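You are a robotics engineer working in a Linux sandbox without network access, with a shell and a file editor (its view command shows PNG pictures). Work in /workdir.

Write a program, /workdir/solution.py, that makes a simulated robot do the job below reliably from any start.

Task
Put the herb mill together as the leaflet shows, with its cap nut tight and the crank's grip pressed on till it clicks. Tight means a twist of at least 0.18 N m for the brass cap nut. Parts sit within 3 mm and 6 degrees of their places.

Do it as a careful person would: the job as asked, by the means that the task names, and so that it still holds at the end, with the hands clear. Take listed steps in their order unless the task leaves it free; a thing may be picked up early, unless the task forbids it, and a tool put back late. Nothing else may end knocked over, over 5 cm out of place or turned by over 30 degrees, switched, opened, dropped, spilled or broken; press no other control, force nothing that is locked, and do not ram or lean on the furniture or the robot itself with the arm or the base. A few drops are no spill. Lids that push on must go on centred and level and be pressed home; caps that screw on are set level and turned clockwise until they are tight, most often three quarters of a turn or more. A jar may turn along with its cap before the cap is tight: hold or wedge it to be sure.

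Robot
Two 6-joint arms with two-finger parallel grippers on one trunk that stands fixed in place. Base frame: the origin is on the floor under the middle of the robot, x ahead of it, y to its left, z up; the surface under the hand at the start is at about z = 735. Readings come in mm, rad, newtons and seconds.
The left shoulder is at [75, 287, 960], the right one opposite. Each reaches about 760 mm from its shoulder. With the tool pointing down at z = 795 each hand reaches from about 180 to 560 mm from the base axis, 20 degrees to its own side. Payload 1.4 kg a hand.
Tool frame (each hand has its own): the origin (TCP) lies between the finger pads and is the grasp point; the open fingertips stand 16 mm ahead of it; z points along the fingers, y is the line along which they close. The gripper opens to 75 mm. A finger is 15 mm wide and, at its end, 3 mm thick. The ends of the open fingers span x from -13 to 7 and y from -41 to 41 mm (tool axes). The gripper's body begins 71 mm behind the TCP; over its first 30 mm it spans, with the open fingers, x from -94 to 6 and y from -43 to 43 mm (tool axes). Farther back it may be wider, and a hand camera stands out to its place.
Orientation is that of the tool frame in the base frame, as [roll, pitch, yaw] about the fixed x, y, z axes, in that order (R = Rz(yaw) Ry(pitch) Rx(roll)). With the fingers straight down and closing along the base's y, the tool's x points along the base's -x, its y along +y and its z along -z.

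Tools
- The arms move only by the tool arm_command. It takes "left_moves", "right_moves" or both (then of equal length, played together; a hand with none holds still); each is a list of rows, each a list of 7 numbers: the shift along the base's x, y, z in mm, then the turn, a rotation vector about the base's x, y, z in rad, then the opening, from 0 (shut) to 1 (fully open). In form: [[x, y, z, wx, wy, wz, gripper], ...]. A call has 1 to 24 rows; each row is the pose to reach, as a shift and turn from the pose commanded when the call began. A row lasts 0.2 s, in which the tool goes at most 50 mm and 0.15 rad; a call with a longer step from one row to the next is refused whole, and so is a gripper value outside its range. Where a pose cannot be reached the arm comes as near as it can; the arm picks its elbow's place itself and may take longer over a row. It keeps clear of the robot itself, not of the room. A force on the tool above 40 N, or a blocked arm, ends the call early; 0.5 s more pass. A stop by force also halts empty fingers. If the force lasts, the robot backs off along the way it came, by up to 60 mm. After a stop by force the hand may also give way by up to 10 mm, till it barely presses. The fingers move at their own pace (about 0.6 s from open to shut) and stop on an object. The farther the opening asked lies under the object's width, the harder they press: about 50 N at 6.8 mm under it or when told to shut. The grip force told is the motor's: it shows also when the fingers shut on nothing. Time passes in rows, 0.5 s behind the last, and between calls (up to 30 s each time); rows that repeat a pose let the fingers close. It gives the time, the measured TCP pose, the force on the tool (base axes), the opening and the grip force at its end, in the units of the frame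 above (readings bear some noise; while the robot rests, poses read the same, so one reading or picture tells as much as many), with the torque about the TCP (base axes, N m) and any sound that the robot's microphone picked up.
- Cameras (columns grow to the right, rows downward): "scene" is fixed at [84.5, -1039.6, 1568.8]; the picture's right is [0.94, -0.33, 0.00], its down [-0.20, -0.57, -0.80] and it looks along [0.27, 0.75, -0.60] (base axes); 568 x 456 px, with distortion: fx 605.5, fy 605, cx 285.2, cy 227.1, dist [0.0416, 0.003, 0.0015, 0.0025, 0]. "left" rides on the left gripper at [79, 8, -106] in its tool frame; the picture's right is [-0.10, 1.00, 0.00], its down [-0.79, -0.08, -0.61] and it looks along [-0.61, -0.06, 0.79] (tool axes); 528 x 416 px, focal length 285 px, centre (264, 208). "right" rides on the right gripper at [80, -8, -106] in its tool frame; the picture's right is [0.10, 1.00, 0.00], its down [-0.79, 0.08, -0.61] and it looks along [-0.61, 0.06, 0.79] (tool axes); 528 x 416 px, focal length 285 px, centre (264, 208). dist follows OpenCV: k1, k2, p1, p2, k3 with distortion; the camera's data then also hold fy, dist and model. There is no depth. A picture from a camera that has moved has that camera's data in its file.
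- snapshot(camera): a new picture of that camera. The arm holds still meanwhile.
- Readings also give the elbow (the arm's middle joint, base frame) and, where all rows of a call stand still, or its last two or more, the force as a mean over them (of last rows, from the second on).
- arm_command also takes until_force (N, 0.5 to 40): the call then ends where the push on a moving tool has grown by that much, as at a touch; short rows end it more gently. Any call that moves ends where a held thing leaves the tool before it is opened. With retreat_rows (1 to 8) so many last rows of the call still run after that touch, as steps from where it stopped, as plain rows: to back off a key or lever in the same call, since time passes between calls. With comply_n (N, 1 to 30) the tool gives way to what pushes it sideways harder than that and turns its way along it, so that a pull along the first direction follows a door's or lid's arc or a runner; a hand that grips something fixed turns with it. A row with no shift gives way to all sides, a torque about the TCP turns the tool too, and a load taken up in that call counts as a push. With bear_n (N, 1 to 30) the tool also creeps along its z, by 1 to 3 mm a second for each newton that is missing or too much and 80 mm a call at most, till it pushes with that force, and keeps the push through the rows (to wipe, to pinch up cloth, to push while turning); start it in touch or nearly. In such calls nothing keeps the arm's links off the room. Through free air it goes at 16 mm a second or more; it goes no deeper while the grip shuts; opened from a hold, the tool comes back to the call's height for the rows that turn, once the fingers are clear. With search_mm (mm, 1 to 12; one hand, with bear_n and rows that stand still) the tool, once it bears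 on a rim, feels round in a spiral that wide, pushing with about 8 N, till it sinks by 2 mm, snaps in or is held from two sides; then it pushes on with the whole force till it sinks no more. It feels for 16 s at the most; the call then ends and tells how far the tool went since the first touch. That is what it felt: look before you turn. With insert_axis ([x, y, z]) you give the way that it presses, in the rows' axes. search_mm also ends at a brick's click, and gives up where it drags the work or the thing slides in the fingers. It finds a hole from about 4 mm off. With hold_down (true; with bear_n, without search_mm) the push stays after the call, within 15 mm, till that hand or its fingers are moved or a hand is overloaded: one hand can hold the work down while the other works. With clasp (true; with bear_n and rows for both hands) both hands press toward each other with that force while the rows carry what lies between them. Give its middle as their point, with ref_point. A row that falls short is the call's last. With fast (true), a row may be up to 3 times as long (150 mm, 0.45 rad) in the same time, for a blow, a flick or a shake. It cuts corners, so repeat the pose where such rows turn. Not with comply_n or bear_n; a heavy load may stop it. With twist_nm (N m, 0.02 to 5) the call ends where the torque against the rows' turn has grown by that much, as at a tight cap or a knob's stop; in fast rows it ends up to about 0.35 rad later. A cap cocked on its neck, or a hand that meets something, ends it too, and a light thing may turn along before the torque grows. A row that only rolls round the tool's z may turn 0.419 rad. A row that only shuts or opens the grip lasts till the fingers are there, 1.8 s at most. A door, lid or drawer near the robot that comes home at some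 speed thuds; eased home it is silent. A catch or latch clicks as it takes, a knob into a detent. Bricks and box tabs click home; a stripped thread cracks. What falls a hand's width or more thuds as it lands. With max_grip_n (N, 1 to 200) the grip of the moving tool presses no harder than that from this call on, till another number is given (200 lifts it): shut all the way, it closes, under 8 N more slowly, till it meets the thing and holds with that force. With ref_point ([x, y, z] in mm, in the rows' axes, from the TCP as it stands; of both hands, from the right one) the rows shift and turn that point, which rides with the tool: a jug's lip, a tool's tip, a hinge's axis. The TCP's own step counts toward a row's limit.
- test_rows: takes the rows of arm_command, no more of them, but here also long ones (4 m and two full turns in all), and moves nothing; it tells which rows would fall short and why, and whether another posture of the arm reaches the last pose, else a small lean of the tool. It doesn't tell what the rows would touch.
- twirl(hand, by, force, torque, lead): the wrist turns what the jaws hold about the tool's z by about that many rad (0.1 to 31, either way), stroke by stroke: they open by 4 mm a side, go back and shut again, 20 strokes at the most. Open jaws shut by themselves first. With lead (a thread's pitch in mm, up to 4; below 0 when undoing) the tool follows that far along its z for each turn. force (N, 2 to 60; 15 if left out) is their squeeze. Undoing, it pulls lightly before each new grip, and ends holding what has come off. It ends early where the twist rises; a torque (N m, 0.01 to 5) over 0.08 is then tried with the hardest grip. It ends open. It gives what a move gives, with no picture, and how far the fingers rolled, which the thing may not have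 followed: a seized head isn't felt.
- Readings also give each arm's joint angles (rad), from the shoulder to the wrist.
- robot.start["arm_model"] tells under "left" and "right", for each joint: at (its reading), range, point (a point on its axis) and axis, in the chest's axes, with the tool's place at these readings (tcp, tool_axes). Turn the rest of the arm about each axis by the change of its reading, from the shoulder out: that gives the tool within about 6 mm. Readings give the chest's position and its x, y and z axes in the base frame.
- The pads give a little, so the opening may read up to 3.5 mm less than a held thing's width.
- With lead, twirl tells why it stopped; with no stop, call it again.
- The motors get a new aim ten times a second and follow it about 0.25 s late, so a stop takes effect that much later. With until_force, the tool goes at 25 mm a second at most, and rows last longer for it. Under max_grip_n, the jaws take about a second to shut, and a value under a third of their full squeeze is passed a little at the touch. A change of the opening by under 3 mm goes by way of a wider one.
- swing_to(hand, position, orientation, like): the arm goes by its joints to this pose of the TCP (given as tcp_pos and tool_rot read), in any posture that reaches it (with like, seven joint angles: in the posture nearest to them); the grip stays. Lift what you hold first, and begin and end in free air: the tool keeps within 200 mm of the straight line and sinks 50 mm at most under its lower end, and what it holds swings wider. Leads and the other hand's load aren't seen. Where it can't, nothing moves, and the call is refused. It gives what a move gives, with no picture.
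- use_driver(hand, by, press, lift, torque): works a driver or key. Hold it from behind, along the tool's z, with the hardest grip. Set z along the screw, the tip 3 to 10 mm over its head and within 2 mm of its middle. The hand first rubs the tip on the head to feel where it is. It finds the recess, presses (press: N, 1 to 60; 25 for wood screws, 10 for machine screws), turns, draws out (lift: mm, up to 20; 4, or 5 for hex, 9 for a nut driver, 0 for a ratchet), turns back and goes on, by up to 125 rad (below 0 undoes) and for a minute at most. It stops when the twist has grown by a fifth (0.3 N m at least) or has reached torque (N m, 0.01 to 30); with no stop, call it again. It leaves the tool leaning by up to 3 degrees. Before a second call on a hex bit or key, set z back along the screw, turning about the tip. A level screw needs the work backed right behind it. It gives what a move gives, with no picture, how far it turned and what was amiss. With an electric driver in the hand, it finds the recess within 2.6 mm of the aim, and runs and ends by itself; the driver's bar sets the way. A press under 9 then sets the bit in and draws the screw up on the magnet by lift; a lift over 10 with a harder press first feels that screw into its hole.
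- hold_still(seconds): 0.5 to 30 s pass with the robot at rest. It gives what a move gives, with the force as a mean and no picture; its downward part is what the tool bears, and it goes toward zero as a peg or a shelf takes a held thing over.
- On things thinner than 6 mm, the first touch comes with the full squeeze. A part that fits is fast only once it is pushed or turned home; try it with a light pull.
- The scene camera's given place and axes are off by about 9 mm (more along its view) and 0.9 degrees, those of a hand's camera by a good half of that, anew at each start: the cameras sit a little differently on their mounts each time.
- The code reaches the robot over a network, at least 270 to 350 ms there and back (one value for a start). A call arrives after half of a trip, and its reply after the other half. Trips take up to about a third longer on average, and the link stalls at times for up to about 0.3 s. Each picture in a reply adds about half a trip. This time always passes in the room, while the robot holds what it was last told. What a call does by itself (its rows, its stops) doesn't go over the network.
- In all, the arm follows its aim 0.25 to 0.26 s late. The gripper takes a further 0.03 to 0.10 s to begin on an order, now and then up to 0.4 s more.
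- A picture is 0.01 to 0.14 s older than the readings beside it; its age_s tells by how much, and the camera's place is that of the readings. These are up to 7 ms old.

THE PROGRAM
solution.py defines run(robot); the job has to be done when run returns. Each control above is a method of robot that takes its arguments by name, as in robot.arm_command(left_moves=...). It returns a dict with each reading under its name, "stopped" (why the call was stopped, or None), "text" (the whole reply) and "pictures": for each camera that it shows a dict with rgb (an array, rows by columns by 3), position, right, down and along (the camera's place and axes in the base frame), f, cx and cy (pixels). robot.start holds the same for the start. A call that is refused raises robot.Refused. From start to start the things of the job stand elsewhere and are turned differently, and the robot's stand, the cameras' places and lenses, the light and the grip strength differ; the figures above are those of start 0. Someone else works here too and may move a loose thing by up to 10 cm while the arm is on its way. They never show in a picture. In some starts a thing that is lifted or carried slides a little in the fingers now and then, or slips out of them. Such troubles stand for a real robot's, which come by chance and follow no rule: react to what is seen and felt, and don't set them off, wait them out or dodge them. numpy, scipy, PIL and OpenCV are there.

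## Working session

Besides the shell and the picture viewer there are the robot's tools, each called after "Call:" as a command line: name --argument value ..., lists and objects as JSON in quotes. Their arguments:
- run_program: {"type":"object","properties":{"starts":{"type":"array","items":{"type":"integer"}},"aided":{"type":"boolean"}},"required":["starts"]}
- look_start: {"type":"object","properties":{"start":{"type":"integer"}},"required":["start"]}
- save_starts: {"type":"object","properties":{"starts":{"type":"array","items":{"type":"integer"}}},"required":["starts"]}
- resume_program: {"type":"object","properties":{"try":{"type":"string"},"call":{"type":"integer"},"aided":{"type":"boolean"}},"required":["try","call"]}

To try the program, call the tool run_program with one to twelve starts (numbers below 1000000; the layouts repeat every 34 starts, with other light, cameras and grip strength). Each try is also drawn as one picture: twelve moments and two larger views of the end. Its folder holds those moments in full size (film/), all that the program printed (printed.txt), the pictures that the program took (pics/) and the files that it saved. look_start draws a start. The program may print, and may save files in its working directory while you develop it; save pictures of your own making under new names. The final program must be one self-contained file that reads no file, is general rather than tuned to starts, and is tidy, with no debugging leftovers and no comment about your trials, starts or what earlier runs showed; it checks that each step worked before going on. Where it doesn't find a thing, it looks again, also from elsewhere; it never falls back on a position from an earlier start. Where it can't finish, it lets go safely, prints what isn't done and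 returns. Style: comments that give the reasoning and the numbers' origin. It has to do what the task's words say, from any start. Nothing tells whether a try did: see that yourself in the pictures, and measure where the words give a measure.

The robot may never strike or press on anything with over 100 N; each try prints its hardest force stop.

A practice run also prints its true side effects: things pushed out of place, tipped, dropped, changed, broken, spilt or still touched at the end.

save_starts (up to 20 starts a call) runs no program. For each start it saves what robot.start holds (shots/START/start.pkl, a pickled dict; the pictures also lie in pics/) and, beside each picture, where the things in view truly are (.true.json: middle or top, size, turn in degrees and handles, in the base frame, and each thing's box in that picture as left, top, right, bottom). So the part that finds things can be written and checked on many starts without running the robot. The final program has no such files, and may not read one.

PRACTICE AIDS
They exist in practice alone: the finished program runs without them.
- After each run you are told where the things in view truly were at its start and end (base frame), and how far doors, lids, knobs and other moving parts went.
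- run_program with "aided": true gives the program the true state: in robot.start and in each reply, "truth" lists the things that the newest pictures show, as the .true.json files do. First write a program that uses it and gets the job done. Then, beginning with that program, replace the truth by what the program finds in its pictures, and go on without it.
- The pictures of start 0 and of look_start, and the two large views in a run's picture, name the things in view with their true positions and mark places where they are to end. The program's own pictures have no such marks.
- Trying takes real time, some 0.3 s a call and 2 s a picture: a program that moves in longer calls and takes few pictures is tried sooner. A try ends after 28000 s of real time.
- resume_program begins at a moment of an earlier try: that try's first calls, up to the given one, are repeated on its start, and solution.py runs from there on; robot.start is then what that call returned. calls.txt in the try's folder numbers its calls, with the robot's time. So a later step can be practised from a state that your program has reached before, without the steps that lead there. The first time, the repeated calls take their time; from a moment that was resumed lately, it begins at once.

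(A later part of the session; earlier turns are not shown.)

```bash
cd /workdir; cat src/h_scout.py src/i_hands.py
```

```text
# ---------------------------------------------------------------------------
# Looking around.
# ---------------------------------------------------------------------------

# Place, yaw and pitch of the left hand, and mirrored of the right one, whose pictures cover the table.
SURVEY = [(270, 320, 950, 0, -15), (205, 300, 1030, 0, 6), (380, 320, 1030, 0, 8), (470, 300, 1030, 0, 25),
          (410, 100, 1030, -12, 22), (300, 90, 1030, -15, 8), (200, 120, 1030, -15, 4)]
SIGHT = unit([-0.28, 0, 0.96])      # in the tool frame, the middle of what the fingers leave free of the picture


class Scout:
    def __init__(self, robot):
        self.robot = robot
        self.arms = [Arm(robot, hand) for hand in BASES]
        self.room = Room(self.arms)
        self.things = self.room.things
        self.mounted = []
        self.missing = set()        # parts that are not where they were last seen
        self.postures = {arm: [park_of(arm)] for arm in self.arms}       # from which it has looked

    def other(self, arm):
        return self.arms[arm is self.arms[0]]

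    def look(self, arm):
        view = View(arm, self.robot.snapshot(camera=arm.hand)["pictures"][arm.hand])
        view.add_hand(self.other(arm))
        return view

    def go(self, arm, joints, skip=()):
        """Takes an arm through free air to these joint angles, with the other one out of its way."""
        if np.isnan(joints).any():
            raise Trouble("a pose is out of reach")
        if arm.adrift:
            arm.resync()
        try:
            path = self.room.route(arm, arm.joints, joints, (arm.held, *skip))
        except Trouble:
            via = inverse(arm.base, tool_at((300, 0.9 * arm.base[1], 1020), 0, 15))
            path = np.vstack([self.room.route(arm, a, b, (arm.held, *skip)) for a, b in ((arm.joints, via), (via, joints))])
        # The crank hangs out of the fingers by its whole length.
        if not arm.follow(path, 18 if arm.held is CRANK else 30 if arm.held else 42):
            raise Trouble("the arm was stopped on its way")

    def park(self, arm):
        if norm(arm.joints - park_of(arm)) > 0.15:
            self.go(arm, park_of(arm))

    def match(self, view, part, T, known, reach=0, depths=(0,), beside=None, expected=None):
        """Fits a part in a picture, near the pose T, with all other things as possible blockers."""
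        view.blockers = [(other.shape, thing.pose) for other, thing in self.things.items()
                         if other not in (part, BOARD) and (beside is None or other in beside)]
        fit = view.seek(part.shape, T, known, reach, depths, expected)
        note("match", view, part, T, fit)
        return fit

    def survey(self):
        """Pictures of the whole table, from heights at which no loose part can be in the way."""
        views = []
        for arm in self.arms:
            self.park(self.other(arm))
            arm.grip, side = 1.0, np.sign(arm.base[1])
            for x, y, z, yaw, pitch in SURVEY:
                with suppress(Trouble):
                    self.go(arm, inverse(arm.base, tool_at((x, side * y, z), side * yaw, pitch)))
                    views.append(self.look(arm))
        return views

    def inspect(self, arm, part, count, nearest=220):
        """Close pictures of a part, each from a posture unlike the earlier ones."""
        target, views = self.things[part].middle, []
        turn, pitch, far = lattice(range(-75, 76, 15), range(-35, 46, 10), nearest + np.array([0, 50, 100])).T
        tools = tool_at([0, 0, 0], heading(target - arm.base) + turn, pitch)
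        eyes = target - far[:, None] * apply(tools, SIGHT)
        joints = inverse(arm.base, shifted(tools, eyes - apply(tools, arm.mount[:3, 3])))
        sight, others = np.linspace(eyes, target, 16)[1:-1], [other for other in self.things if other not in (part, BOARD)]
        good = (arm.slack(joints) > 0.12) & (np.minimum(self.room.fixed_distance(sight), self.room.distance(sight, others, 12)).min(0) > 10)
        joints, far = joints[good], far[good]
        self.park(self.other(arm))
        arm.grip = 1.0
        while len(views) < count and len(joints):
            novelty = np.min([norm(joints - posture) for posture in self.postures[arm]], 0)
            best = (far / 120 + norm(joints - arm.joints) / 4 - np.minimum(novelty, 1.2)).argmin()
            if self.room.clearance(arm, joints[best], 75) > 20:
                with suppress(Trouble):
                    self.go(arm, joints[best])
                    self.postures[arm].append(arm.joints)
                    views.append(self.look(arm))
            joints, far = np.delete(joints, best, 0), np.delete(far, best)
        return views

    def settle(self, part, T):
        """Notes a part's pose. On level ground, its height and tilt are known better than a picture tells."""
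        lying = self.room.rested(part, T)
        level = self.room.is_flat(part, T) and abs(self.room.height(part, T)) < 10 and lying[2, :3] @ T[2, :3] > 0.97
        self.things[part] = Thing(part, lying, spread(200, 0.5, 0.3, 60)) if level else Thing(part, T)

    def identify(self, views, part, fallen, reach=1000):
        """Searches pictures for a part, within `reach` of where it was. Gives the rating."""
        score, T = search(self.room, views, part, fallen, self.things[part].middle if part in self.things else (0, 0), reach)
        say("seen", part.name, score, T is not None and (apply(T, part.middle), int(yaw_of(T)), int(tilt_of(T))), true_place(part))
        if score > 0.25:
            self.settle(part, T)
            self.missing.discard(part)
        return score

    def calibrate(self, views, parts, reach):
        """Adjusts the arms' errors, and the poses of these parts, to the pictures."""
        for part in parts:
            thing = self.things[part]
            for view in clearest(views, apply(thing.pose, part.skin[::len(part.skin) // 20]), 14 if part is MILL else 7):
                fit = self.match(view, part, thing.pose, spread(8, 4, 3, 4), reach)
                if fit.share > 0.62 and fit.length > 2.5 * min(part.radius, 40):
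                    thing.saw(fit)
        misfit = adjust(self.arms, list(self.things.values()), 4)
        say("calibrated", len(misfit), np.percentile(misfit, [50, 90, 100]))
        for view in views:
            view.update()

    def explore(self):
        """Finds the board, the leaflet and the parts, and calibrates the arms by them."""
        for arm in self.arms:
            self.park(arm)
        views = self.survey()
        own = {arm: [view for view in views if view.arm is arm] for arm in self.arms}
        for arm in self.arms:
            if not any(find_mount(view) for view in own[arm][1:]):
                raise Trouble(f"the {arm.hand} camera does not show its fingers")
            for view in own[arm]:
                view.update()
            arm.wood = wood_of(own[arm])
        board = self.things[BOARD] = find_board(self.arms, views)
        for arm in self.arms:
            arm.table = table_of(own[arm], board)
        self.things[LEAFLET] = find_leaflet(views, board)
        scores = {part: self.identify(views, part, part is CONE) for part in COLOURS}
        self.calibrate(views, [part for part in COLOURS if scores[part] > 0.42], 8)
        # Close pictures confirm each part and tell which way round it lies.
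        close = []
        for arm in self.arms:
            far = {part: [norm((thing.middle - each.base)[:2]) for each in (arm, self.other(arm))]
                   for part, thing in self.things.items() if part in COLOURS}
            for part in sorted(far, key=lambda part: self.things[part].middle[1] * arm.base[1]):
                if far[part][0] < far[part][1] + 60 or part is MILL:
                    close += self.inspect(arm, part, 3 if part is MILL else 1 + (len(part.spins) <= 2 or scores[part] < 0.42))
        self.calibrate(close, [part for part in COLOURS if scores[part] > 0.42], 14)
        for view in views:
            view.update()
        for part in COLOURS:
            if part not in self.things or scores[part] < 0.5 or len(part.spins) <= 2:
                if part not in self.things or self.identify(views + close, part, part is CONE, 70) < 0.38:
                    self.things.pop(part, None)
                    self.identify(views + close, part, True)
        for part in COLOURS:
            if part not in self.things:
                self.missing.add(part)
                self.find(part)
            elif self.things[part].sightings:
                self.settle(part, self.things[part].pose)

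    def lost(self, part):
        self.missing.add(part)
        self.things[part] = Thing(part, self.room.rested(part, self.things[part].pose))

    def find(self, part):
        """Looks for a missing part around where it was, else all over the table, and then closely."""
        def nearer_arm():
            return min(self.arms, key=lambda arm: norm(self.things[part].middle - arm.base))
        for wide in (part not in self.things, True, True):
            if part not in self.missing:
                return
            views = self.survey() if wide else self.inspect(nearer_arm(), part, 3, 310)
            if self.identify(views, part, True, 1000 if wide else 190) > 0.25:
                views += self.inspect(nearer_arm(), part, 2)
                if self.identify(views, part, True, 60) < 0.35:
                    self.missing.add(part)
        if part in self.missing:
            raise Trouble(f"the {part.name} is not to be found")
# ---------------------------------------------------------------------------
# Handling: looking, picking and setting down.
# ---------------------------------------------------------------------------

def lever(source, to):
    """Turns a nudge about one pose's origin into the same nudge about another's."""
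    out = np.eye(6)
    out[:3, 3:] = np.cross(to[:3, 3] - source[:3, 3], np.eye(3))
    return out


def hold_known(arm, doubt):
    """A held part can slide along the pads by `doubt` mm and swivel about the line between them,
    but hardly move otherwise."""
    axes = np.kron(np.eye(2), arm.tool[:3, :3].T) @ lever(arm.tool @ arm.hold, arm.tool @ pose(PADS))
    return axes.T @ np.diag(np.r_[doubt, 0.5, doubt, np.radians([1, 1.5 * doubt, 1 + doubt])] ** -2.0) @ axes


def loosen(fit, part):
    """Half hidden by the fingers, a part's distance and tilt come out wrong by up to 3 mm and 2
    degrees, and alike each time. This doubt is added to the fit's own."""
    middle = fit.pose @ pose(part.middle)
    sight = unit(middle[:3, 3] - fit.view.eye)
    doubt = np.linalg.inv(spread(0.1, 0.1, 2, 2))
    doubt[:3, :3] += 3 ** 2 * np.outer(sight, sight)
    share = np.linalg.inv(np.eye(6) + fit.weight @ lever(middle, fit.pose) @ doubt @ lever(middle, fit.pose).T)
    fit.weight, fit.pull = share @ fit.weight, share @ fit.pull
    return fit


class Hands(Scout):
    def __init__(self, robot):
        super().__init__(robot)
        self.shunned = {}       # per part, further costs of the holds that have been tried

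    def relocate(self, arm, part, reach, doubt):
        """Measures a loose part anew, from where the hand is. Its height is known best from
        the ground it lies on, and so is its tilt where that ground is flat."""
        thing, view = self.things[part], self.look(arm)
        flat = self.room.is_flat(part, thing.pose) and self.room.height(part, thing.pose) < 12
        expected = self.room.rested(part, thing.pose) if flat else pose(thing.pose[:3, 3] * [1, 1, 0] + thing.guess[2, 3] * UP, thing.guess[:3, :3])
        known = spread(max(doubt, 4), 2.5, 0.7 if flat else 6, 8 if len(part.spins) < 24 or tilt_of(expected) > 60 else 0.5)
        fit = self.match(view, part, thing.pose, known, reach, np.linspace(-doubt, doubt, 5), expected=expected)
        if fit.share < 0.45:
            raise Trouble(f"the {part.name} is not where it was")
        thing.pose = fit.pose

    def in_hand(self, arm, first=False):
        """Measures how the part sits between the fingers. Later pictures would only repeat the
        first one's errors, so they count only where the outline fits clearly better elsewhere."""
        view, part = self.look(arm), arm.held
        T, known = view.tool @ arm.anchor, hold_known(arm, 0.8)
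        slid = self.match(view, part, T, hold_known(arm, 5), 14, beside=self.mounted)
        fit = self.match(view, part, T, known, beside=self.mounted)
        if slid.share > max(0.6, fit.share + 0.15):
            say("SLID", gap(slid.pose, T) * D6, fit.share, slid.share, true_miss(part))
            fit, known, first = slid, hold_known(arm, 5), True
        if first and fit.share > 0.5:
            loosen(fit, part)
            T = nudged(T, np.linalg.solve(fit.weight + known, fit.weight @ gap(fit.pose, T) + fit.pull))
            arm.hold = arm.anchor = nudged(np.eye(4), gap(inv(view.tool) @ T, np.eye(4)))
        self.things[part].pose = arm.tool @ arm.hold
        return fit

    def take(self, part, hop):
        """Takes hold of a part. Gives False if the plan no longer suits its pose."""
        arm, thing = hop.arm, self.things[part]
        self.park(self.other(arm))
        arm.grip, planned = 1.0, thing.pose @ hop.grasp
        self.go(arm, inverse(arm.base, planned @ at(z=-70)))
        self.relocate(arm, part, 40, 12)
        tool = thing.pose @ hop.grasp
        say("found off by", gap(tool, planned) * D6)
        if norm(gap(tool, planned)[:2]) > 14 or norm(gap(tool, planned)[3:]) > np.radians(12):
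            return False
        arm.grip = open_for(hop.grip) / 75
        arm.line(shifted(tool, overlap(part, thing.pose) * way_out(tool)))
        self.relocate(arm, part, 12, 2)
        tool = thing.pose @ hop.grasp
        arm.poise(tool, PADS, 8)
        self.relocate(arm, part, 8, 1)
        arm.touch_down(thing.pose @ hop.grasp, PADS)
        self.relocate(arm, part, 8, 1)
        off = gap(thing.pose @ hop.grasp, arm.tool) * D6
        arm.set_grip(0, max_grip_n=200)
        if not hop.grip.width - 5 < arm.opening < hop.grip.width + 3:
            raise Trouble(f"the fingers missed the {part.name}")
        # The fingers bring the part to their middle.
        hold = inv(arm.tool) @ thing.pose
        arm.held, arm.width, arm.load, arm.clicked = part, arm.opening, part.weight, False
        arm.hold = arm.anchor = shifted(hold, -apply(hold @ hop.grasp, PADS) * [0, 1, 0])
        say("took", off, arm.opening)
        return True

    def lift(self, arm):
        arm.line(shifted(arm.tool, (25 + arm.load) * UP), 6 if arm.load else 10, free=not arm.load)
        before = arm.hold
        fit = self.in_hand(arm, first=True)
        say("lifted", fit.share, gap(arm.hold, before) * D6)

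    def let_go(self, arm, rise):
        part = arm.held
        self.things[part].pose = arm.tool @ arm.hold
        arm.load = 0.0
        arm.ease()
        arm.set_grip(min(75, arm.opening + 12))
        arm.held = None
        arm.line(shifted(arm.tool, rise * way_out(arm.tool)), 10, free=False)

    def set_down(self, arm, T):
        part = arm.held
        self.go(arm, inverse(arm.base, shifted(T, (25 + part.weight) * UP) @ inv(arm.hold)))
        self.in_hand(arm)
        arm.line(shifted(T, (12 + part.weight) * UP) @ inv(arm.hold), 6)
        arm.line(shifted(T, -7 * UP) @ inv(arm.hold), 3, free=False)
        self.let_go(arm, overlap(part, T))
        self.things[part] = Thing(part, self.room.rested(part, self.things[part].pose))

    def put_aside(self, arm):
        """Sets the held part down on the handiest free place."""
        part = arm.held
        stops = np.array([T @ spin for T in stops_for(self.room, part) for spin in part.spins[::2]])
        tools = stops @ inv(arm.hold)
        kept = self.things.pop(part)
        cost = pose_costs(self.room, arm, [tools, shifted(tools, 35 * UP)], min(75, arm.opening + 12))
        self.things[part] = kept
        if np.isinf(cost.min()):
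            raise Trouble(f"there is no free place for the {part.name}")
        self.set_down(arm, stops[(cost + norm(gap(tools, arm.tool)[:, 3:])).argmin()])

    def fetch(self, part, goals, rise, allowed=True):
        """Takes a part in a hold that suits one of the goal poses, setting it down on the way
        as often as that needs. Gives the arm and that pose."""
        for _ in range(8):
            self.find(part)
            shun = self.shunned.setdefault(part, np.zeros((2, len(part.spins), len(part.grips))))
            hop = plan_hop(self.room, part, goals, rise, self.mounted, allowed, np.where(lifts(part), shun, np.inf))
            # Should this hold fail, the next try will be from another side.
            side, spin, k = hop.choice
            shun[side] += 1.5 * np.exp(-norm(gap(part.spins[:, None] @ np.array([grip.tool for grip in part.grips]),
                                                 hop.grasp)[..., 3:]) ** 2 / 0.3)
            say("==", part.name, hop.arm.hand, "lean", hop.grip.lean, "final", hop.final, hop.cost, hop.to[:3, 3])
            if not self.take(part, hop):
                continue
            self.lift(hop.arm)
            shun[:] = 0
            off = gap(hop.arm.hold @ hop.grasp @ pose(PADS), pose(PADS))
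            if hop.final and norm(off[:3]) < 4 and norm(off[3:]) < np.radians(6):
                return hop.arm, hop.to
            self.put_aside(hop.arm) if hop.final else self.set_down(hop.arm, hop.to)
        raise Trouble(f"the {part.name} does not sit well in the fingers")
```

```bash
cd /workdir; cat src/j_stack.py
```

```text
# ---------------------------------------------------------------------------
# The stack on the mill. One camera can't tell a part that is higher from one that is nearer,
# so the idle hand watches from the side.
# ---------------------------------------------------------------------------

def step(parent, play, tilt, gate, hover, offset=(0, 0)):
    """parent: what guides a part; play and tilt: how loosely (mm, degrees). Heights of the part's
    underside in the mill: where it meets its guide, and where it is brought to."""
    return SimpleNamespace(parent=parent, play=play, tilt=tilt, gate=gate, hover=hover, offset=offset)


STEPS = {SCREEN: step(MILL, 0.3, 0.5, 83.6, 98), RING: step(MILL, 0.3, 0.5, 73.6, 95),
         CONE: step(MILL, 0.4, 1.2, 83.6, 102), HOPPER: step(RING, 0.5, 0.7, 91.2, 195),
         LID: step(CONE, 0.25, 1.0, 161.6, 196), SPACER: step(CONE, 0.35, 1.5, 161.6, 196),
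         CRANK: step(CONE, 0.7, 2.5, 168.6, 196), NUT: step(CONE, 0.4, 1.5, 182.6, 197),
         GRIP: step(CRANK, 0.5, 2.0, 187, 202, (PIN, 0)), BOX: step(MILL, 0.8, 1.0, 11, 32, (0, -49.6))}
RING_TOP = RING.seat + 30.4     # the cone has this mouth to pass before it meets its post
THREAD, PITCH = 6.3, 1.0        # how far the nut screws down, and how far in a turn
BOX_OUT = 60.0      # this far out, the box hangs in its opening, and the hand that holds it is 25 mm from the hopper


class Stack(Hands):
    def __init__(self, robot):
        super().__init__(robot)
        self.unscrewed, self.drawn = THREAD, BOX_OUT        # how far the nut and the box still have to go
        self.snapped = False        # has the grip clicked?
        self.perched = False        # was the part that was last checked seen on its way in?

    def floor_of(self, part):
        return part.seat + self.unscrewed * (part is NUT)

    def place_of(self, part, yaw=None, height=None):
        """Where a part sits on its guide, or is on its way there; `yaw` counts from the guide's.
        Let go, the crank droops by 15 degrees over the shaft's shoulder; the nut's last 3 mm level it."""
        how = STEPS[part]
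        guide = self.things[how.parent].pose
        yaw = yaw_of(inv(guide) @ self.things[part].pose) if yaw is None else yaw
        T = guide @ at(*how.offset, (self.floor_of(part) if height is None else height) - how.parent.seat, yaw)
        if part is CRANK and height is None and CRANK in self.mounted:
            return T @ at(10) @ turned(1, min(15, 4.5 * self.unscrewed)) @ at(-10)
        return T @ at(y=-self.drawn * (part is BOX))

    def miss_of(self, part):
        """How a part lies against its place, in the place's axes (mm, degrees)."""
        return gap(inv(self.place_of(part)) @ self.things[part].pose, np.eye(4)) * np.r_[1, 1, 1, np.degrees([1, 1, 1])]

    def move_stack(self, T):
        by = gap(T @ inv(self.things[MILL].pose), np.eye(4))
        for part in self.mounted:
            self.things[part].pose = nudged(np.eye(4), by) @ self.things[part].pose

    def stack_view(self, arm, moves, unsure=None):
        """A picture in which the stack has been found. Either the stack is moved to where this camera
        sees it, or the camera to where the stack is."""
        view, mill = self.look(arm), self.things[MILL].pose
        for each in self.arms:
            if each.held:
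                self.things[each.held].pose = each.tool @ each.hold
        view.blockers = [(thing.part.shape, thing.pose) for thing in self.things.values()
                         if thing.part is unsure or thing.part not in (*self.mounted, BOARD)]
        stack = Group([(part.shape, inv(mill) @ self.things[part].pose) for part in self.mounted if part is not unsure])
        fit = view.seek(stack, mill, spread(6, 6, 1.2, 2), 30, (-8, 0, 8))
        if fit.share < 0.36 or fit.length < 150:
            say("stack not seen", arm.hand, fit.share, fit.length)
        elif moves:
            self.move_stack(fit.pose)
        else:
            by = mill @ inv(fit.pose)
            view.camera, view.tool = by @ view.camera, by @ view.tool
        return view

    def measure(self, arms, unsure=None):
        """Refines the poses of the mill, the parts on it and the part in the first arm's hand from a
        picture of each arm, by least squares. The second camera's own place is left open; an
        `unsure` part is left out. Gives the pictures."""
        worker, held = arms[0], arms[0].held
        parts = [part for part in self.mounted if part is not unsure] + [held] * bool(held)
        terms, sightings, views, shares = [], [], [], {}

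        def add(weight, offset, pull=np.zeros(6), robust=False, **blocks):
            rows = np.zeros((6, 6 * len(parts) + 6))
            for index, block in blocks.values():
                rows[:, 6 * index:6 * index + 6] += block
            terms.append((rows, weight, weight @ offset - pull, offset, robust))

        for arm in arms:
            views.append(self.stack_view(arm, arm is worker, unsure))
            for part in parts[:-1] if held and arm is worker else parts:
                T = self.things[part].pose
                if part is held:
                    fit = self.match(views[-1], part, T, spread(2.5, 2.5, 2, 3), 5)
                else:
                    fit = self.match(views[-1], part, T, spread(1.2, 1.0, 0.5 if part is MILL else 1 + STEPS[part].tilt, 2), 4)
                if fit.length > (200 if part is MILL else 2.5 * min(part.radius, 40)):
                    shares[part] = max(shares.get(part, 0), fit.share)
                    if fit.share > 0.6:
                        sightings.append((part, fit, arm is not worker))
        self.shares = {p.name[-4:]: int(100 * s) for p, s in shares.items() if p in (MILL, CONE, CRANK, held) or s < 0.5}

        for part, fit, aside in sightings:
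            T = self.things[part].pose
            add(fit.weight * min(1, (fit.share - 0.45) / 0.3), gap(T, fit.pose), fit.pull, True, own=(parts.index(part), np.eye(6)),
                camera=(len(parts), aside * lever(self.things[MILL].pose, T)))
        add(spread(3, 3, 1, 1), np.zeros(6), own=(len(parts), np.eye(6)))
        for k, part in enumerate(parts):
            T = self.things[part].pose
            if part is MILL:
                add(spread(3, 3, 1, 1), np.zeros(6), own=(k, np.eye(6)))
            elif part is held:
                add(hold_known(worker, 1.5), gap(T, worker.tool @ worker.anchor), own=(k, np.eye(6)))
            else:
                how = STEPS[part]
                play = 4 if part is BOX and self.drawn else how.play
                add(spread(play, 0.3 + how.tilt / 4, how.tilt, 5), gap(T, self.place_of(part)), own=(k, np.eye(6)),
                    guide=(parts.index(how.parent), -lever(self.things[how.parent].pose, T)))
        change = np.zeros(6 * len(parts) + 6)
        for _ in range(6):
            trust = [1 / (1 + robust * (rows @ change + offset) @ weight @ (rows @ change + offset) / 12)
                     for rows, weight, _, offset, robust in terms]
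            change = -np.linalg.solve(sum(t * rows.T @ weight @ rows for t, (rows, weight, *_) in zip(trust, terms)),
                                      sum(t * rows.T @ pull for t, (rows, _, pull, *_) in zip(trust, terms)))
        for part, own in zip(parts, change.reshape(-1, 6)):
            self.things[part].pose = nudged(self.things[part].pose, own)
        if held:
            worker.hold = nudged(np.eye(4), gap(inv(worker.tool) @ self.things[held].pose, np.eye(4)))
            worker.anchor = nudged(worker.anchor, 0.3 * gap(worker.hold, worker.anchor))
        return views

    def watch(self, worker, target, postures):
        """Brings the idle hand to where it sees a point from the side, clear of the working
        arm in these postures. Gives the arms whose cameras are of use."""
        arm = self.other(worker)
        turn, dip, far = np.array(list(itertools.product(range(-75, 76, 15), (15, 25, 35, 45), (240, 270, 310, 360)))).T
        yaw = heading(target - arm.base) + turn
        tools = tool_at([0, 0, 0], yaw, 60 - dip)
        sight = (turned(2, yaw) @ turned(1, dip))[:, :3, 0]
        joints = inverse(arm.base, shifted(tools, target - far[:, None] * sight - apply(tools, arm.mount[:3, 3])))
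        poor = worker.tool[:3, 1] if worker.held and worker.held.radius < SMALL else worker.tool[:3, :3] @ worker.mount[:3, 2]
        cost = far / 60 + np.abs(dip - 25) / 15 + 5 * np.cos(np.radians(yaw - heading(poor))) ** 2
        cost[arm.slack(joints) < 0.12] = np.inf
        arm.grip = 1.0
        for k in np.argsort(cost)[:np.isfinite(cost).sum()]:
            # The robot keeps its arms up to 50 mm farther apart than the spheres do.
            if all(self.room.clearance(arm, joints[k], 75, other=posture) > 12
                   and apart(arm_spheres(arm, joints[k], 75), arm_spheres(worker, posture)) > 60 for posture in postures):
                try:
                    self.go(arm, joints[k])
                    return [worker, arm]
                except Trouble:
                    if arm.adrift:
                        self.park(arm)
        return [worker]

    def height_of(self, arm):
        """Of the held part's underside, in the mill."""
        return (inv(self.place_of(arm.held, 0, 0)) @ arm.tool @ arm.hold)[2, 3]

    def approach(self, arm, goal):
        """Brings the held part over its guide, and the other hand to watch. goal: the part's pose
        at a height. Gives the arms whose cameras are of use."""
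        part, how = arm.held, STEPS[arm.held]
        self.go(arm, inverse(arm.base, goal(how.hover) @ inv(arm.hold)))
        self.in_hand(arm)
        lowest = inverse(arm.base, goal(part.seat) @ inv(arm.hold))
        arms = self.watch(arm, goal(how.gate + 10)[:3, 3], [arm.joints, lowest])
        self.measure(arms)
        return arms

    def line_up(self, arms, goal, gate, within=0.6, nose=np.zeros(3)):
        """Sets the wrist so that the shoulder's arc will lead the held part's nose through the gate."""
        arm, astray, above = arms[0], np.inf, 0
        for count in range(5):
            point, target = apply(arm.hold, nose), apply(goal(gate), nose)
            if count < 3 and (astray > 4 or above > 15):
                arm.poise(goal(gate) @ inv(arm.hold), point, 6)
            else:
                if above < 2.5:
                    arm.dip(point, target[2] + 6)
                arm.take_aim(point, target)
            self.measure(arms)
            point, target = apply(arm.hold, nose), apply(goal(gate), nose)
            joints, rates = arm.steered(point, target)
            astray, above = norm((joints - arm.joints)[3:5] * rates[3:5]), apply(arm.tool, point)[2] - target[2]
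            say("aim", self.miss_of(arm.held)[:5], astray, self.shares, true_miss(arm.held))
            if astray < within:
                break
        else:
            arm.take_aim(point, target)
        return point, target

    def press(self, arm, goal, floor):
        """Lowers the held part till it comes to rest. It goes in steps of 13 mm, so that the soft
        arm presses with under 10 N where it hangs."""
        height = np.inf
        while self.height_of(arm) < height - 4 and not arm.clicked:
            height = self.height_of(arm)
            arm.line(goal(max(height - 13, floor - 7)) @ inv(arm.hold), 3, free=False)

    def feel_key(self, arm, goal):
        """Turns a part that rests on its lugs or its square a little each way till it drops in.
        Steps of 7 degrees can't skip the 9 degrees of play."""
        seat = arm.held.seat
        for turn in (7, -7, 14, -14):
            height = self.height_of(arm)
            arm.line(goal(seat - 3) @ turned(2, turn) @ inv(arm.hold), 2.5, free=False)
            say("key", turn, height - seat, self.height_of(arm) - seat, true_miss(arm.held))
            if self.height_of(arm) < max(height - 2.5, seat + 2.5):
                arm.hold, arm.anchor = arm.hold @ turned(2, -turn), arm.anchor @ turned(2, -turn)
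                return self.press(arm, goal, seat)

    def thread(self, arms, goal):
        """Lowers the held part to where it comes to rest. Where it hangs, it is lifted and aimed
        anew; if it hangs there again, it is aimed a little to each side in turn."""
        arm = arms[0]
        part, how = arm.held, STEPS[arm.held]
        floor, gate, aside = self.floor_of(part), how.gate, np.zeros(3)
        if how.hover - gate > 25:
            arm.line(goal(gate + 16) @ inv(arm.hold), 5)
        for count in range(8):
            if count:
                # A nut that has taken to its thread would lift the shaft, so it is lifted least.
                arm.line(goal(max(gate, self.height_of(arm)) + (4 if part is NUT else 8)) @ inv(arm.hold), 4, free=False)
                self.in_hand(arm)
            if part is CONE and self.height_of(arm) > RING_TOP - 3:
                self.line_up(arms, goal, RING_TOP, 1.2)
                arm.line(goal(gate + 3) @ inv(arm.hold), 3, free=False)
            point, target = self.line_up(arms, lambda height: shifted(goal(height), aside), gate)
            arm.dip(point, target[2] - 5, free=False)
            self.press(arm, goal, floor)
            self.measure(arms)
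            say("pressed", self.miss_of(part), arm.force, self.shares, true_miss(part))
            if part in (RING, CRANK) and 4 < self.height_of(arm) - floor < 9.5:
                self.feel_key(arm, goal)
                self.measure(arms)
            over = self.height_of(arm) - floor
            # What has got well onto the shaft or the pin, but sticks in the hand's hold, goes on when let go.
            enough = how.gate - floor - 8 if part in (LID, SPACER, GRIP) else 2.5 if part is NUT else 3.5
            if (part is GRIP and arm.clicked) or (-8 < over < enough and norm(self.miss_of(part)[:2]) < 4.5 + 2 * (part is GRIP)):
                return
            # On the shaft it would drag the shaft along with each new aim.
            gate = how.gate if how.parent in (CONE, CRANK) else np.clip(floor + over, floor + 3, how.gate)
            aside = apply(turned(2, 137 * count), (1.5 * (count > 0), 0, 0))
        raise Trouble(f"the {part.name} does not go down to its seat")

    def sits(self, arms, part):
        """How far short of its place a part is: its outline is tried at each 3 mm along its way in.
        Infinite if it fits nowhere."""
        views, how = self.measure(arms, part), STEPS[part]
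        place, way = self.place_of(part), (0, -1, 0) if part is BOX else UP
        best = (0.5, np.inf, place)
        for short in range(-9 if part is BOX and self.drawn else 0, 31 if part is BOX else int(how.gate - part.seat) + 10, 3):
            T = place @ pose(short * np.array(way))
            fits = [self.match(view, part, T, spread(how.play + 0.7, 1, how.tilt + 0.7, 5), 3) for view in views]
            share = sum(fit.share * fit.length for fit in fits) / (sum(fit.length for fit in fits) + 10) + 0.08 * (short == 0)
            clearest = max(fits, key=lambda fit: fit.share * fit.length).pose
            best = max(best, (share, apply(inv(place), clearest[:3, 3]) @ way, clearest), key=lambda found: found[0])
        self.things[part] = Thing(part, best[2])
        self.perched = np.isfinite(best[1])
        say("sits?", part.name, best[0], best[1], self.miss_of(part), true_miss(part))
        return best[1]

    def is_in(self, arms, part):
        """Is a part where it should be when let go? The box need only have entered its opening, and
        the grip be on its pin."""
        return self.sits(arms, part) < (11 if part in (BOX, GRIP) else 2.8)

    def bring(self, part):
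        """Fetches a part. Gives the arm, and the part's pose over its seat at a height."""
        how = STEPS[part]
        seats = np.array([grip.seats for grip in part.grips])
        arm, T = self.fetch(part, [self.place_of(part, 0)], how.hover - self.floor_of(part), seats)
        yaw = yaw_of(inv(self.things[how.parent].pose) @ T)
        return arm, lambda height: self.place_of(part, yaw, height)

    def leave(self, arms):
        part = arms[0].held
        self.let_go(arms[0], overlap(part))
        self.mounted.append(part)
        if not self.is_in(arms, part):
            raise Trouble(f"the {part.name} does not sit in its place")

    def overlook(self, part):
        """Brings the left hand over a part of the stack, and the right one to its side."""
        arm, place = self.arms[0], self.things[MILL].pose[:3, 3]
        top = max(apply(self.things[each].pose, each.shape.cloud)[:, 2].max() for each in self.mounted)
        self.park(self.arms[1])
        arm.grip = 1.0
        if part is BOX:
            tool = self.things[MILL].pose @ tool_at((0, -165, 100), 90, 25)
        else:
            tool = tool_at((*place[:2], max(top + 40, 915)), heading(place - arm.base), 10)
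        self.go(arm, inverse(arm.base, tool))
        return self.watch(arm, self.place_of(part)[:3, 3], [arm.joints])

    def put_on(self, part):
        arm, goal = self.bring(part)
        arms = self.approach(arm, goal)
        self.thread(arms, goal)
        self.leave(arms)
```

```bash
cd /workdir; cat src/k_nut.py src/m_job.py dev_head.py
```

```text
# ---------------------------------------------------------------------------
# The last steps: crank, nut, grip and box.
# ---------------------------------------------------------------------------

class Fitter(Stack):
    def on_shaft(self, arm, grasp, yaws, height):
        """Joint angles for a grasp on the shaft's top; yaws count from the mill's."""
        mill = self.things[MILL].pose
        top = apply(self.things[CONE].pose, (NUT.seat - CONE.seat) * UP)
        axis = shifted(mill, (top - apply(mill, NUT.seat * UP)) * [1, 1, 0])
        return inverse(arm.base, axis @ at(z=height + 0 * np.asarray(yaws), yaw=yaws) @ grasp)

    def square_up(self):
        """Turns the shaft so that its square is in line with the mill. Fingers that shut on the
        square turn it parallel to themselves unless it stands over 28 degrees askew; then
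        they stay 9.5 mm apart instead of 7, and it is within 22 degrees of a line 40 degrees on."""
        arm = self.arms[0]
        self.park(self.arms[1])
        grasp, yaws, height = tool_at((0, 0, 16.3)), np.arange(0, 360, 90), CRANK.seat + 3
        yaw = yaws[np.nanargmin(np.abs(self.on_shaft(arm, grasp, yaws + 20, height)[:, 5]))]
        arm.grip = 28 / 75
        self.go(arm, self.on_shaft(arm, grasp, yaw, 190))
        for turn in (0, 40, 0, 0, 40, 0):
            self.measure([arm])
            arm.poise(forward(arm.base, self.on_shaft(arm, grasp, yaw + turn, height)), PADS, 8)
            self.measure([arm])
            arm.touch_down(forward(arm.base, self.on_shaft(arm, grasp, yaw + turn, height)), PADS)
            arm.set_grip(0, max_grip_n=200)
            say("square", turn, arm.opening)
            parallel = 5.5 < arm.opening < 8.2
            if parallel and turn:
                arm.follow(self.on_shaft(arm, grasp, span(yaw + turn, yaw, 8)[1:], height + 0.5), 20, free=False)
            arm.set_grip(28)
            if parallel and not turn:
                cone, off = self.things[CONE], yaw_of(inv(self.things[CONE].pose) @ arm.tool @ inv(grasp))
                cone.pose = cone.pose @ turned(2, off - yaw)
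                return arm.line(shifted(arm.tool, 30 * UP), 10)
        raise Trouble("the shaft's square can't be turned into line")

    def put_crank(self):
        self.square_up()
        arm, goal = self.bring(CRANK)
        arms = self.approach(arm, goal)
        self.thread(arms, goal)
        off = yaw_of(inv(self.things[MILL].pose) @ self.things[CRANK].pose)
        if abs(off) > 2:
            arm.follow(self.on_shaft(arm, inv(arm.hold), span(off, 0, 8)[1:], CRANK.seat), 12, free=False)
            self.things[CONE].pose = self.things[CONE].pose @ turned(2, -off)
        self.leave(arms)

    def plan_strokes(self, grasp):
        """The right hand's pose with its fingers to both sides of the crank's end, and the yaws
        between which the left hand can then turn the nut."""
        worker, holder = self.arms
        yaws = np.arange(0, 360, 10)
        postures = self.on_shaft(worker, grasp, yaws, NUT.seat + 3)
        free = (worker.slack(postures) > 0.05) & (worker.slack(self.on_shaft(worker, grasp, yaws, STEPS[NUT].hover)) > 0.02)
        # The lower corner of the fingertips lies beside the crank as it droops.
        cages = self.place_of(CRANK, None, CRANK.seat) @ tool_at((45, 0, -8.5), 180, np.arange(60, 91, 5)) @ at(-5.1, 0, -16.3)
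        best = (3, None)
        for cage in cages[np.isfinite(pose_costs(self.room, holder, [cages, cages @ at(z=-45)], 36, self.mounted))]:
            clear = free.copy()
            clear[free] = apart(arm_spheres(worker, postures[free], 40), arm_spheres(holder, inverse(holder.base, cage), 36)) > 5
            runs = np.cumprod([np.roll(clear, -n) for n in range(15)], 0).sum(0) - 1
            scores = runs - np.abs(np.nan_to_num(postures[(np.arange(36) + runs // 2) % 36, 5])) / 4
            last = scores.argmax()
            best = max(best, (scores[last], (cage, yaws[last] + 10 * runs[last], yaws[last])), key=lambda found: found[0])
        if best[1] is None:
            raise Trouble("no hand can hold the crank while the nut is turned")
        return best[1]

    def stroke(self, grasp, first, last, pace, **stop):
        """One clockwise turn of the nut between two yaws, with the crank held so that the shaft can't
        follow, and the way back. Both hands open between strokes, so that nothing stays strained.
        Gives how far the fingers went, and the twist at the end."""
        worker, holder = self.arms
        holder.set_grip(0, max_grip_n=200)
        worker.set_grip(0, max_grip_n=200)
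        if not (23 < worker.opening < 29 and 14 < holder.opening < 24):
            raise Trouble("the fingers have not got the nut and the crank")
        worker.follow(self.on_shaft(worker, grasp, span(first, last, 8)[1:], self.floor_of(NUT) - 0.5), pace, free=False, **stop)
        now = last + (yaw_of(inv(self.things[MILL].pose) @ worker.tool @ inv(grasp)) - last + 20) % 360 - 20
        twist = worker.reply[worker.hand + "_moment"][2]
        self.unscrewed = max(0, self.unscrewed - (first - now) / 360 * PITCH)
        say("stroke", int(first - now), self.unscrewed, twist, worker.opening, holder.opening)
        worker.set_grip(40)
        holder.set_grip(36)
        if worker.adrift:
            worker.resync()
        worker.follow(self.on_shaft(worker, grasp, span(now - 1, first, 8)[1:], self.floor_of(NUT)), 48)
        return first - now, twist

    def tighten(self):
        worker, holder = self.arms
        grasp = next(grip.tool for grip in NUT.grips if grip.lean == 0)
        _, first, last = self.plan_strokes(grasp)
        self.park(holder)
        worker.grip, holder.grip = 40 / 75, 36 / 75
        self.go(worker, self.on_shaft(worker, grasp, first, STEPS[NUT].hover))
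        self.measure([worker])
        cage, first, last = self.plan_strokes(grasp)
        worker.line(forward(worker.base, self.on_shaft(worker, grasp, first, STEPS[NUT].hover)))
        self.go(holder, inverse(holder.base, cage @ at(z=-45)))
        view = self.stack_view(holder, False)
        cage = holder.tool @ inv(view.tool) @ cage
        say("holder off by", gap(holder.tool, view.tool) * D6, first - last)
        holder.line(cage @ at(z=-5), 8)
        holder.line(cage, 4)
        worker.line(forward(worker.base, self.on_shaft(worker, grasp, first, self.floor_of(NUT))), 5)
        stalls, spare = 0, 3 * 360
        while stalls < 2 and spare > 0:
            self.measure([worker])
            turn, _ = self.stroke(grasp, first, last, 48, twist_nm=0.35)
            stalls = stalls + 1 if turn < 35 else 0
            spare -= turn * (self.unscrewed == 0)
        # The twist is read to about 0.15 N m only. So the fingers go on till they slip on the
        # nut, which with their full squeeze takes well over the 0.18 N m asked for.
        twists = [self.stroke(grasp, first, first - 40, 14)[1] for _ in range(3)]
        worker.line(shifted(worker.tool, 30 * UP), 10)
        holder.line(holder.tool @ at(z=-45), 10)
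        left, self.unscrewed = self.unscrewed, 0
        self.things[CRANK].pose = self.place_of(CRANK)
        self.things[NUT].pose = self.place_of(NUT)
        self.measure([worker, holder])
        say("tight?", twists, left, self.shares, self.miss_of(CRANK), true_miss(NUT), true_miss(CRANK))
        short = self.sits([worker, holder], NUT)
        if short > 2 or np.median(twists) < 0.25:
            self.unscrewed = min(max(short, 0), THREAD)
            raise Trouble("the cap nut is not tight")

    def put_grip(self):
        arm, goal = self.bring(GRIP)
        arms = self.approach(arm, goal)
        self.thread(arms, goal)
        # The crank is brought round to where the leaflet shows it, which also sets the shaft upright.
        arm.ease()
        self.measure(arms)
        way = apply(self.things[MILL].pose, (PIN, 0, GRIP.seat)) - self.things[GRIP].pose[:3, 3]
        arm.line(shifted(arm.tool, way * [1, 1, 0] + min(way[2], 1) * UP), 3, free=False)
        self.things[CONE].pose = self.place_of(CONE)
        for part in (LID, SPACER, CRANK):
            self.things[part].pose = self.place_of(part, -yaw_of(inv(self.things[MILL].pose) @ self.things[CONE].pose))
        self.snapped |= arm.clicked
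        self.leave(arms)

    def snap_grip(self):
        """Squeezes the grip onto its pin, with one finger on its top and one under the crank. Pushing
        harder from above would lever the shaft out of the mill."""
        say("snapped?", self.snapped)
        if self.snapped and not FORCE_SNAP:
            return
        # The pads' middle lies 1 mm low, so that the upper finger touches first.
        turn, dip, roll = lattice(range(-90, 91, 15), (80, 90), (-90, 90)).T
        grasps = tool_at((PIN, 0, 20), 180 + turn, dip) @ turned(2, roll) @ pose(-PADS)
        tools = self.things[CRANK].pose @ grasps
        costs = np.array([pose_costs(self.room, arm, [tools, tools @ at(z=-55)], 75, self.mounted) for arm in self.arms])
        costs += np.abs(turn) / 45 + (90 - dip) / 5
        side, best = np.unravel_index(costs.argmin(), costs.shape)
        if np.isinf(costs.min()):
            raise Trouble("no hand can reach the grip from the side")
        arm = self.arms[side]
        self.park(self.other(arm))
        arm.grip, arm.clicked = 1.0, False
        self.go(arm, inverse(arm.base, tools[best] @ at(z=-55)))
        for back in (20, 0):
            self.measure([arm])
            arm.line(self.things[CRANK].pose @ grasps[best] @ at(z=-back), 5)
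        arm.set_grip(0, max_grip_n=200)
        say("squeezed", arm.hand, turn[best], dip[best], roll[best], arm.opening, arm.clicked, true_miss(GRIP), true_miss(NUT))
        # Home, crank and grip are 42 mm high together, and the pads give by 1 mm.
        self.snapped = arm.clicked or 38 < arm.opening < 42
        arm.set_grip(75)
        arm.line(arm.tool @ at(z=-55), 8)
        if not self.snapped:
            raise Trouble("the grip does not click")

    def put_box(self):
        """Slides the box into the opening. It has only 1.4 mm of play to each side, so it goes in askew:
        one corner first, then sideways against the post by that corner, and then straight."""
        def nose(x, y, z, yaw, pitch=3):
            return self.things[MILL].pose @ at(side * x, y - 49.6, BOX.seat + z, side * yaw) @ turned(0, -pitch) @ at(y=-82.2)
        self.drawn, side = BOX_OUT, 1
        allowed = np.array([grip.seats for grip in BOX.grips]) & (np.arange(2) == 0)[:, None, None]
        arm, _ = self.fetch(BOX, [nose(0, 82.2 - BOX_OUT + 8, 0, 0, 0)], 8, allowed)
        arms = self.approach(arm, lambda height: nose(-3.3, -17, height - BOX.seat, 9))
        for _ in range(4):
            for place in ((-3.3, -14, 9, 9), (-3.3, -13, -2, 9), (-3.3, 2, -2, 9), (4.5, 3, -2, 9), (3, 12, -2, 5)):
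                arm.line(nose(*place) @ inv(arm.hold), 2.5, free=place[2] > 0)
                if place[0] < 0 or place[1] > 10:
                    self.measure(arms)
                    say("box", place, apply(inv(self.things[MILL].pose) @ self.things[BOX].pose, (0, 82.2, 0)) - [0, -49.6, BOX.seat], self.miss_of(BOX)[3:], self.shares, true_miss(BOX))
            # With its other corner caught on the post, the nose's middle would be at most 3 mm in.
            if self.miss_of(BOX)[1] > BOX_OUT - 82.2 + 6:
                arm.line(nose(0, 82.2 - BOX_OUT, -1, 0, 1.5) @ inv(arm.hold), 2.5, free=False)
                self.measure(arms)
                return self.leave(arms)
            arm.line(nose(0, -17, 1, 5) @ inv(arm.hold), 4, free=False)
            side = -side
        raise Trouble("the catch box does not enter its opening")

    def push_box(self):
        """Pushes the box home by its knob, with the shut fingers, leaning away from the stack."""
        arm, box = self.arms[0], self.things[BOX]
        yaw, lean, roll = lattice(range(0, 181, 30), range(0, 51, 10), range(-50, 51, 10)).T
        tips = tool_at((0, -28, 18), yaw, lean, roll) @ at(1.7, 0, -16.3)
        out, home = self.drawn + 20, self.place_of(BOX, 0) @ at(y=self.drawn)
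        box.pose = home @ at(y=20)
        cost = pose_costs(self.room, arm, [home @ at(y=-out) @ tips, home @ at(y=10) @ tips], 0, (MILL, BOX))
        box.pose = self.place_of(BOX, 0)
        best = (cost + (lean + np.abs(roll) + np.abs(yaw - 90) / 3) / 60).argmin()
        say("push", cost[best], yaw[best], lean[best], roll[best])
        if np.isinf(cost[best]):
            raise Trouble("the hand can't reach the box's knob")
        arm.grip = 0.0
        self.go(arm, inverse(arm.base, home @ at(y=-out) @ tips[best]))
        # Aimed 10 mm too far, the soft arm pushes with about 5 N, which the mill's weight holds.
        arm.line(home @ at(y=10) @ tips[best], 4, free=False)
        say("pushed", arm.force, apply(inv(home) @ arm.tool, (-1.7, 0, 16.3)))
        arm.line(home @ at(y=-30) @ tips[best], 8)
        self.drawn, box.pose = 0.0, home
        short = self.sits(self.overlook(BOX), BOX)
        if short > 2.5:
            self.drawn = min(short, BOX_OUT)
            raise Trouble("the catch box is not all the way in")


FORCE_SNAP = True
# ---------------------------------------------------------------------------
# The job.
# ---------------------------------------------------------------------------

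class Job(Fitter):
    def crowd(self, T, margin=30):
        """The loose parts near the mill's base if it stood at T."""
        return [part for part in PARTS if part not in self.mounted
                and np.abs(apply(inv(T) @ self.things[part].pose, part.shape.cloud)[:, :2]).max(1).min() < 70 + margin]

    def choose_station(self):
        """Where the mill is put together. Within 395 mm of its base the left hand can turn the nut
        with its fingers down; from 530 mm off, the right one can reach the crank lengthwise. Turned
        by -135 degrees, the mill has its opening toward the left hand, and its crank toward the right."""
        x, y, yaw = np.array(list(itertools.product(range(350, 461, 10), range(60, 241, 10), (-150, -135, -120)))).T
        places = at(x, y, BOARD_TOP, yaw)
        near, far = (norm((places[:, :3, 3] - base)[:, :2]) for base in BASES.values())
        base = np.array(list(itertools.product(span(-85, 85, 8), span(-85, 85, 8), [0])))
        lane = np.array(list(itertools.product(span(-50, 50, 8), span(-200, -80, 8), [0])))
        level = self.room.ground(apply(places, 0.6 * base)).min(1) == BOARD_TOP
        level &= self.room.ground(apply(places, np.vstack([base, lane]))).max(1) == BOARD_TOP
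        cost = np.abs(near - 370) / 15 + np.maximum(near - 395, 0) + np.abs(far - 560) / 20 + np.maximum(530 - far, 0) / 3
        return places[np.where(level, cost + np.abs(yaw + 135) / 15 + [3 * len(self.crowd(T)) for T in places], np.inf).argmin()]

    def move(self, part, goals):
        self.set_down(*self.fetch(part, goals, overlap(part)))

    def clear(self, places, margin=30):
        for part in PARTS:
            if any(part in self.crowd(T, margin) for T in places):
                self.persist(part, lambda: self.move(part, stops_for(self.room, part)))

    def draw_mill(self):
        """A mill that stands too far off to be lifted is slid nearer, with half its weight on the hand."""
        self.find(MILL)
        T = self.things[MILL].pose
        costs = hold_costs(self.room, MILL, T, 35, True)
        if costs[..., lifts(MILL)].min() < 7:
            return
        ends = [self.room.rested(MILL, shifted(T, by)) for by in lattice((-50, -80, -110), (-50, 0, 50), [0])]
        there = np.array([hold_costs(self.room, MILL, end, 35, True) for end in ends])
        best = np.argmin([cost[..., lifts(MILL)].min() + (cost + costs).min() + 5 * len(self.crowd(end, 12)) + norm(gap(end, T)) / 50
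                          for cost, end in zip(there, ends)])
        side, _, k = np.unravel_index((there[best] + costs).argmin(), costs.shape)
        self.room.reserved.append(ends[best])
        self.clear([ends[best]], 12)
        self.room.reserved.pop()
        arm, grip = self.arms[side], MILL.grips[k]
        say("== draw mill", arm.hand, grip.lean, costs[..., lifts(MILL)].min(), gap(ends[best], T))
        if not self.take(MILL, SimpleNamespace(arm=arm, grip=grip, grasp=grip.tool)):
            raise Trouble("the mill body has moved")
        arm.load /= 2
        arm.line(shifted(arm.tool, gap(ends[best], T)[:3] + 2 * UP), 6, free=False)
        self.let_go(arm, 40)
        self.lost(MILL)

    def carry_mill(self, station):
        """Brings the mill to its station, and makes sure from close by that it stands the right way round."""
        self.draw_mill()
        self.move(MILL, [station])
        self.missing.add(MILL)
        self.identify(self.inspect(self.arms[0], MILL, 2), MILL, False, 40)
        self.find(MILL)
        off = gap(self.things[MILL].pose, station)
        say("mill", off * D6, true_place(MILL))
        if norm(off[:3]) > 25 or norm(off[3:]) > np.radians(12):
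            raise Trouble("the mill body does not stand where it should")

    def place_mill(self):
        station = self.choose_station()
        say("station", station[:3, 3], [p.name for p in self.crowd(station)])
        self.room.reserved.append(station)
        self.clear([station])
        self.persist(MILL, lambda: self.carry_mill(station))
        self.mounted = [MILL]

    def withdraw(self, arm):
        """Gets a hand clear after a mishap. A part that it still holds is put on the board, unless it
        is on its guide: pulled up, the nut or the grip would take the whole shaft along."""
        part = arm.held
        if part in STEPS and STEPS[part].parent in self.mounted and norm(self.miss_of(part)[:2]) < 40 + part.radius:
            height = self.height_of(arm)
            if part is BOX:
                arm.line(self.things[MILL].pose @ at(y=-160, z=20) @ inv(arm.hold), 5, free=False)
            elif part in (NUT, GRIP) and height < STEPS[part].gate - 1:
                self.let_go(arm, overlap(part))
            else:
                arm.line(shifted(arm.tool, max(1, STEPS[part].hover - height) * UP), 5, free=False)
        if arm.held:
            self.put_aside(arm)
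        elif norm(arm.joints - park_of(arm)) > 0.15:
            back = inverse(arm.base, arm.tool @ at(z=-45)) if arm.tool[2, 2] > -0.55 else raised(arm, arm.joints, 25)
            if not np.isnan(back).any():
                arm.follow(back, 8, free=False)

    def clear_hands(self):
        """Leaves both hands empty and open. If there is no better place, a part is let down where it is."""
        for attempt in range(3):
            for arm in self.arms:
                if arm.adrift:
                    arm.resync()
                if arm.held:
                    self.things[arm.held].pose = arm.tool @ arm.hold
                if not arm.held or arm.opening < arm.width / 2 + 0.5:
                    arm.held, arm.load = None, 0.0
                    arm.set_grip(min(75, max(arm.opening + 10, 36)))
            with suppress(Trouble):
                for arm in self.arms:
                    if arm.held and attempt == 2:
                        arm.line(shifted(arm.tool, -(self.room.height(arm.held, arm.tool @ arm.hold) + 5) * UP), 5, free=False)
                        self.let_go(arm, overlap(arm.held))
                    self.withdraw(arm)
                return

    def persist(self, part, action):
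        """Runs a step, and after a mishap clears up and runs it again, unless the part
        turns out to be in its place after all."""
        for _ in range(6):
            try:
                return action()
            except Trouble as mishap:
                say("TROUBLE", mishap)
                trouble = mishap
            self.clear_hands()
            with suppress(Trouble):
                if part and self.recheck(part):
                    return
        raise trouble

    def recheck(self, part):
        """Is a part that was last seen at its seat in it? If it isn't seen there at all, it is missing."""
        if part is MILL or STEPS[part].parent not in self.mounted or norm(self.miss_of(part)[:2]) > 40:
            self.lost(part)
            return False
        self.mounted += [part] * (part not in self.mounted)
        try:
            seated = self.is_in(self.overlook(part), part)
        finally:
            self.mounted.remove(part)
        self.mounted += [part] * seated
        self.missing.discard(part) if self.perched else self.lost(part)
        return seated

    def steps(self):
        """What is to be done, in the leaflet's order."""
        yield "finding the parts", self.explore
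        yield "setting up the mill body", self.place_mill
        for part in PARTS:
            action = {CRANK: self.put_crank, GRIP: self.put_grip, BOX: self.put_box}.get(part, partial(self.put_on, part))
            yield f"putting the {part.name} in place", partial(self.persist, part, action)
            if part is NUT:
                yield "tightening the cap nut", partial(self.persist, None, self.tighten)
            if part is GRIP:
                yield "pressing the grip on", partial(self.persist, None, self.snap_grip)
        yield "pushing the catch box home", partial(self.persist, None, self.push_box)


import pickle, time, traceback
np.set_printoptions(precision=1, suppress=True, linewidth=200)
KNOWN = {'t', 'text', 'stopped', 'pictures', 'truth', 'taken'}
class Tap:
    def __init__(s, robot):
        global TAP
        TAP = s; s.t0 = time.time(); s.r = robot; s.start = STATE['start'] if STATE else robot.start; s.Refused = robot.Refused; s.log = [('start', {}, s.start)]
        s.truth = {t['name']: t for t in robot.start.get('truth', [])}; s.notes = []; s.lines = []; s.states = {}
    def __getattr__(s, name):
        def call(**k):
            try: r = getattr(s.r, name)(**k)
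            except s.Refused as e:
                s.log.append((name, k, {'refused': str(e)})); say('REFUSED', name, e); raise
            s.log.append((name, k, {**r, 'pictures': {h: {**p, 'rgb': None, 'png': cv2.imencode('.png', np.asarray(p['rgb']))[1]} for h, p in r.get('pictures', {}).items() if name == 'snapshot'}}))
            for t in r.get('truth', []): s.truth[t['name']] = t
            if len(s.log) % 200 == 0: s.flush()
            odd = [f'{a}: {b}' for a, b in r.items() if a not in KNOWN and not a.startswith(('left_', 'right_', 'chest', 'stops so', 'hardest')) and 'joints allow' not in a]
            if name != 'test_rows' and (r.get('stopped') or odd): say('  !!', name, r.get('stopped'), odd)
            return r
        return call
    done = 0
    def flush(s):
        pickle.dump(s.log[s.done:], open(f'log{s.done:05d}.pkl', 'wb')); s.log[s.done:] = [None] * (len(s.log) - s.done); s.done = len(s.log)
    def save(s):
        s.flush(); pickle.dump((s.notes, s.states), open('notes.pkl', 'wb'))
        open('say.txt', 'w').write('\n'.join(s.lines) + '\n')
    def keep(s, key, W):
        s.states[key] = dict(call=len(s.log) - 1, offset=STATE['call'] if STATE else 0, arms=[{k: (v.name if isinstance(v, Part) else v) for k, v in vars(a).items() if k not in ('robot', 'reply')} for a in W.arms],
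            things={p.name: t.pose for p, t in W.things.items()}, mounted=[p.name for p in W.mounted], truth=dict(s.truth))
    def restore(s, W, st):
        N = {p.name: p for p in globals().values() if isinstance(p, Part)}
        for a, d in zip(W.arms, st['arms']): vars(a).update(d); a.held = N.get(a.held); a.read(s.start)
        for n, T in st['things'].items(): W.things[N[n]] = Thing(N[n], T)
        W.mounted = [N[n] for n in st['mounted']]; s.truth = {**st['truth'], **s.truth}
def say(*a):
    TAP.lines.append(f"[{len(TAP.log) - 1} {time.time() - TAP.t0:.0f}/{time.process_time():.0f}] " + ' '.join(f'{x:.2f}' if isinstance(x, float) else str(x) for x in a))
def note(kind, view, part, T, fit):
    TAP.notes.append(dict(i=len(TAP.log) - 1, hand=view.arm.hand, part=part.name, T=T, pose=fit.pose, share=fit.share, length=fit.length, weight=fit.weight,
        camera=view.camera, tool=view.tool, errors=view.arm.errors, motor=view.motor, held=view.arm.held is part, mount=view.arm.mount, blockers=[([p.name for p in globals().values() if isinstance(p, Part) and p.shape is sh][0], B) for sh, B in view.blockers]))
D6=np.array([1,1,1,57.3,57.3,57.3])
def tpose(t,P): return at(*t['centre'],t['yaw'])@pose(-P.middle)
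def true_miss(P):
    if not TAP.truth: return ''
    t,m=TAP.truth[P.name],TAP.truth['mill body']; return 'TRUE',apply(turned(2,-m['yaw']),np.array(t['centre'])-m['centre'])+[0,0,MILL.middle[2]-P.middle[2]-P.seat],wrap(t['yaw']-m['yaw']),t['tilt']

def true_place(P):
    t=TAP.truth.get(P.name); return ('TRUE',t['centre'],t['yaw'],t['tilt']) if t else ''
```

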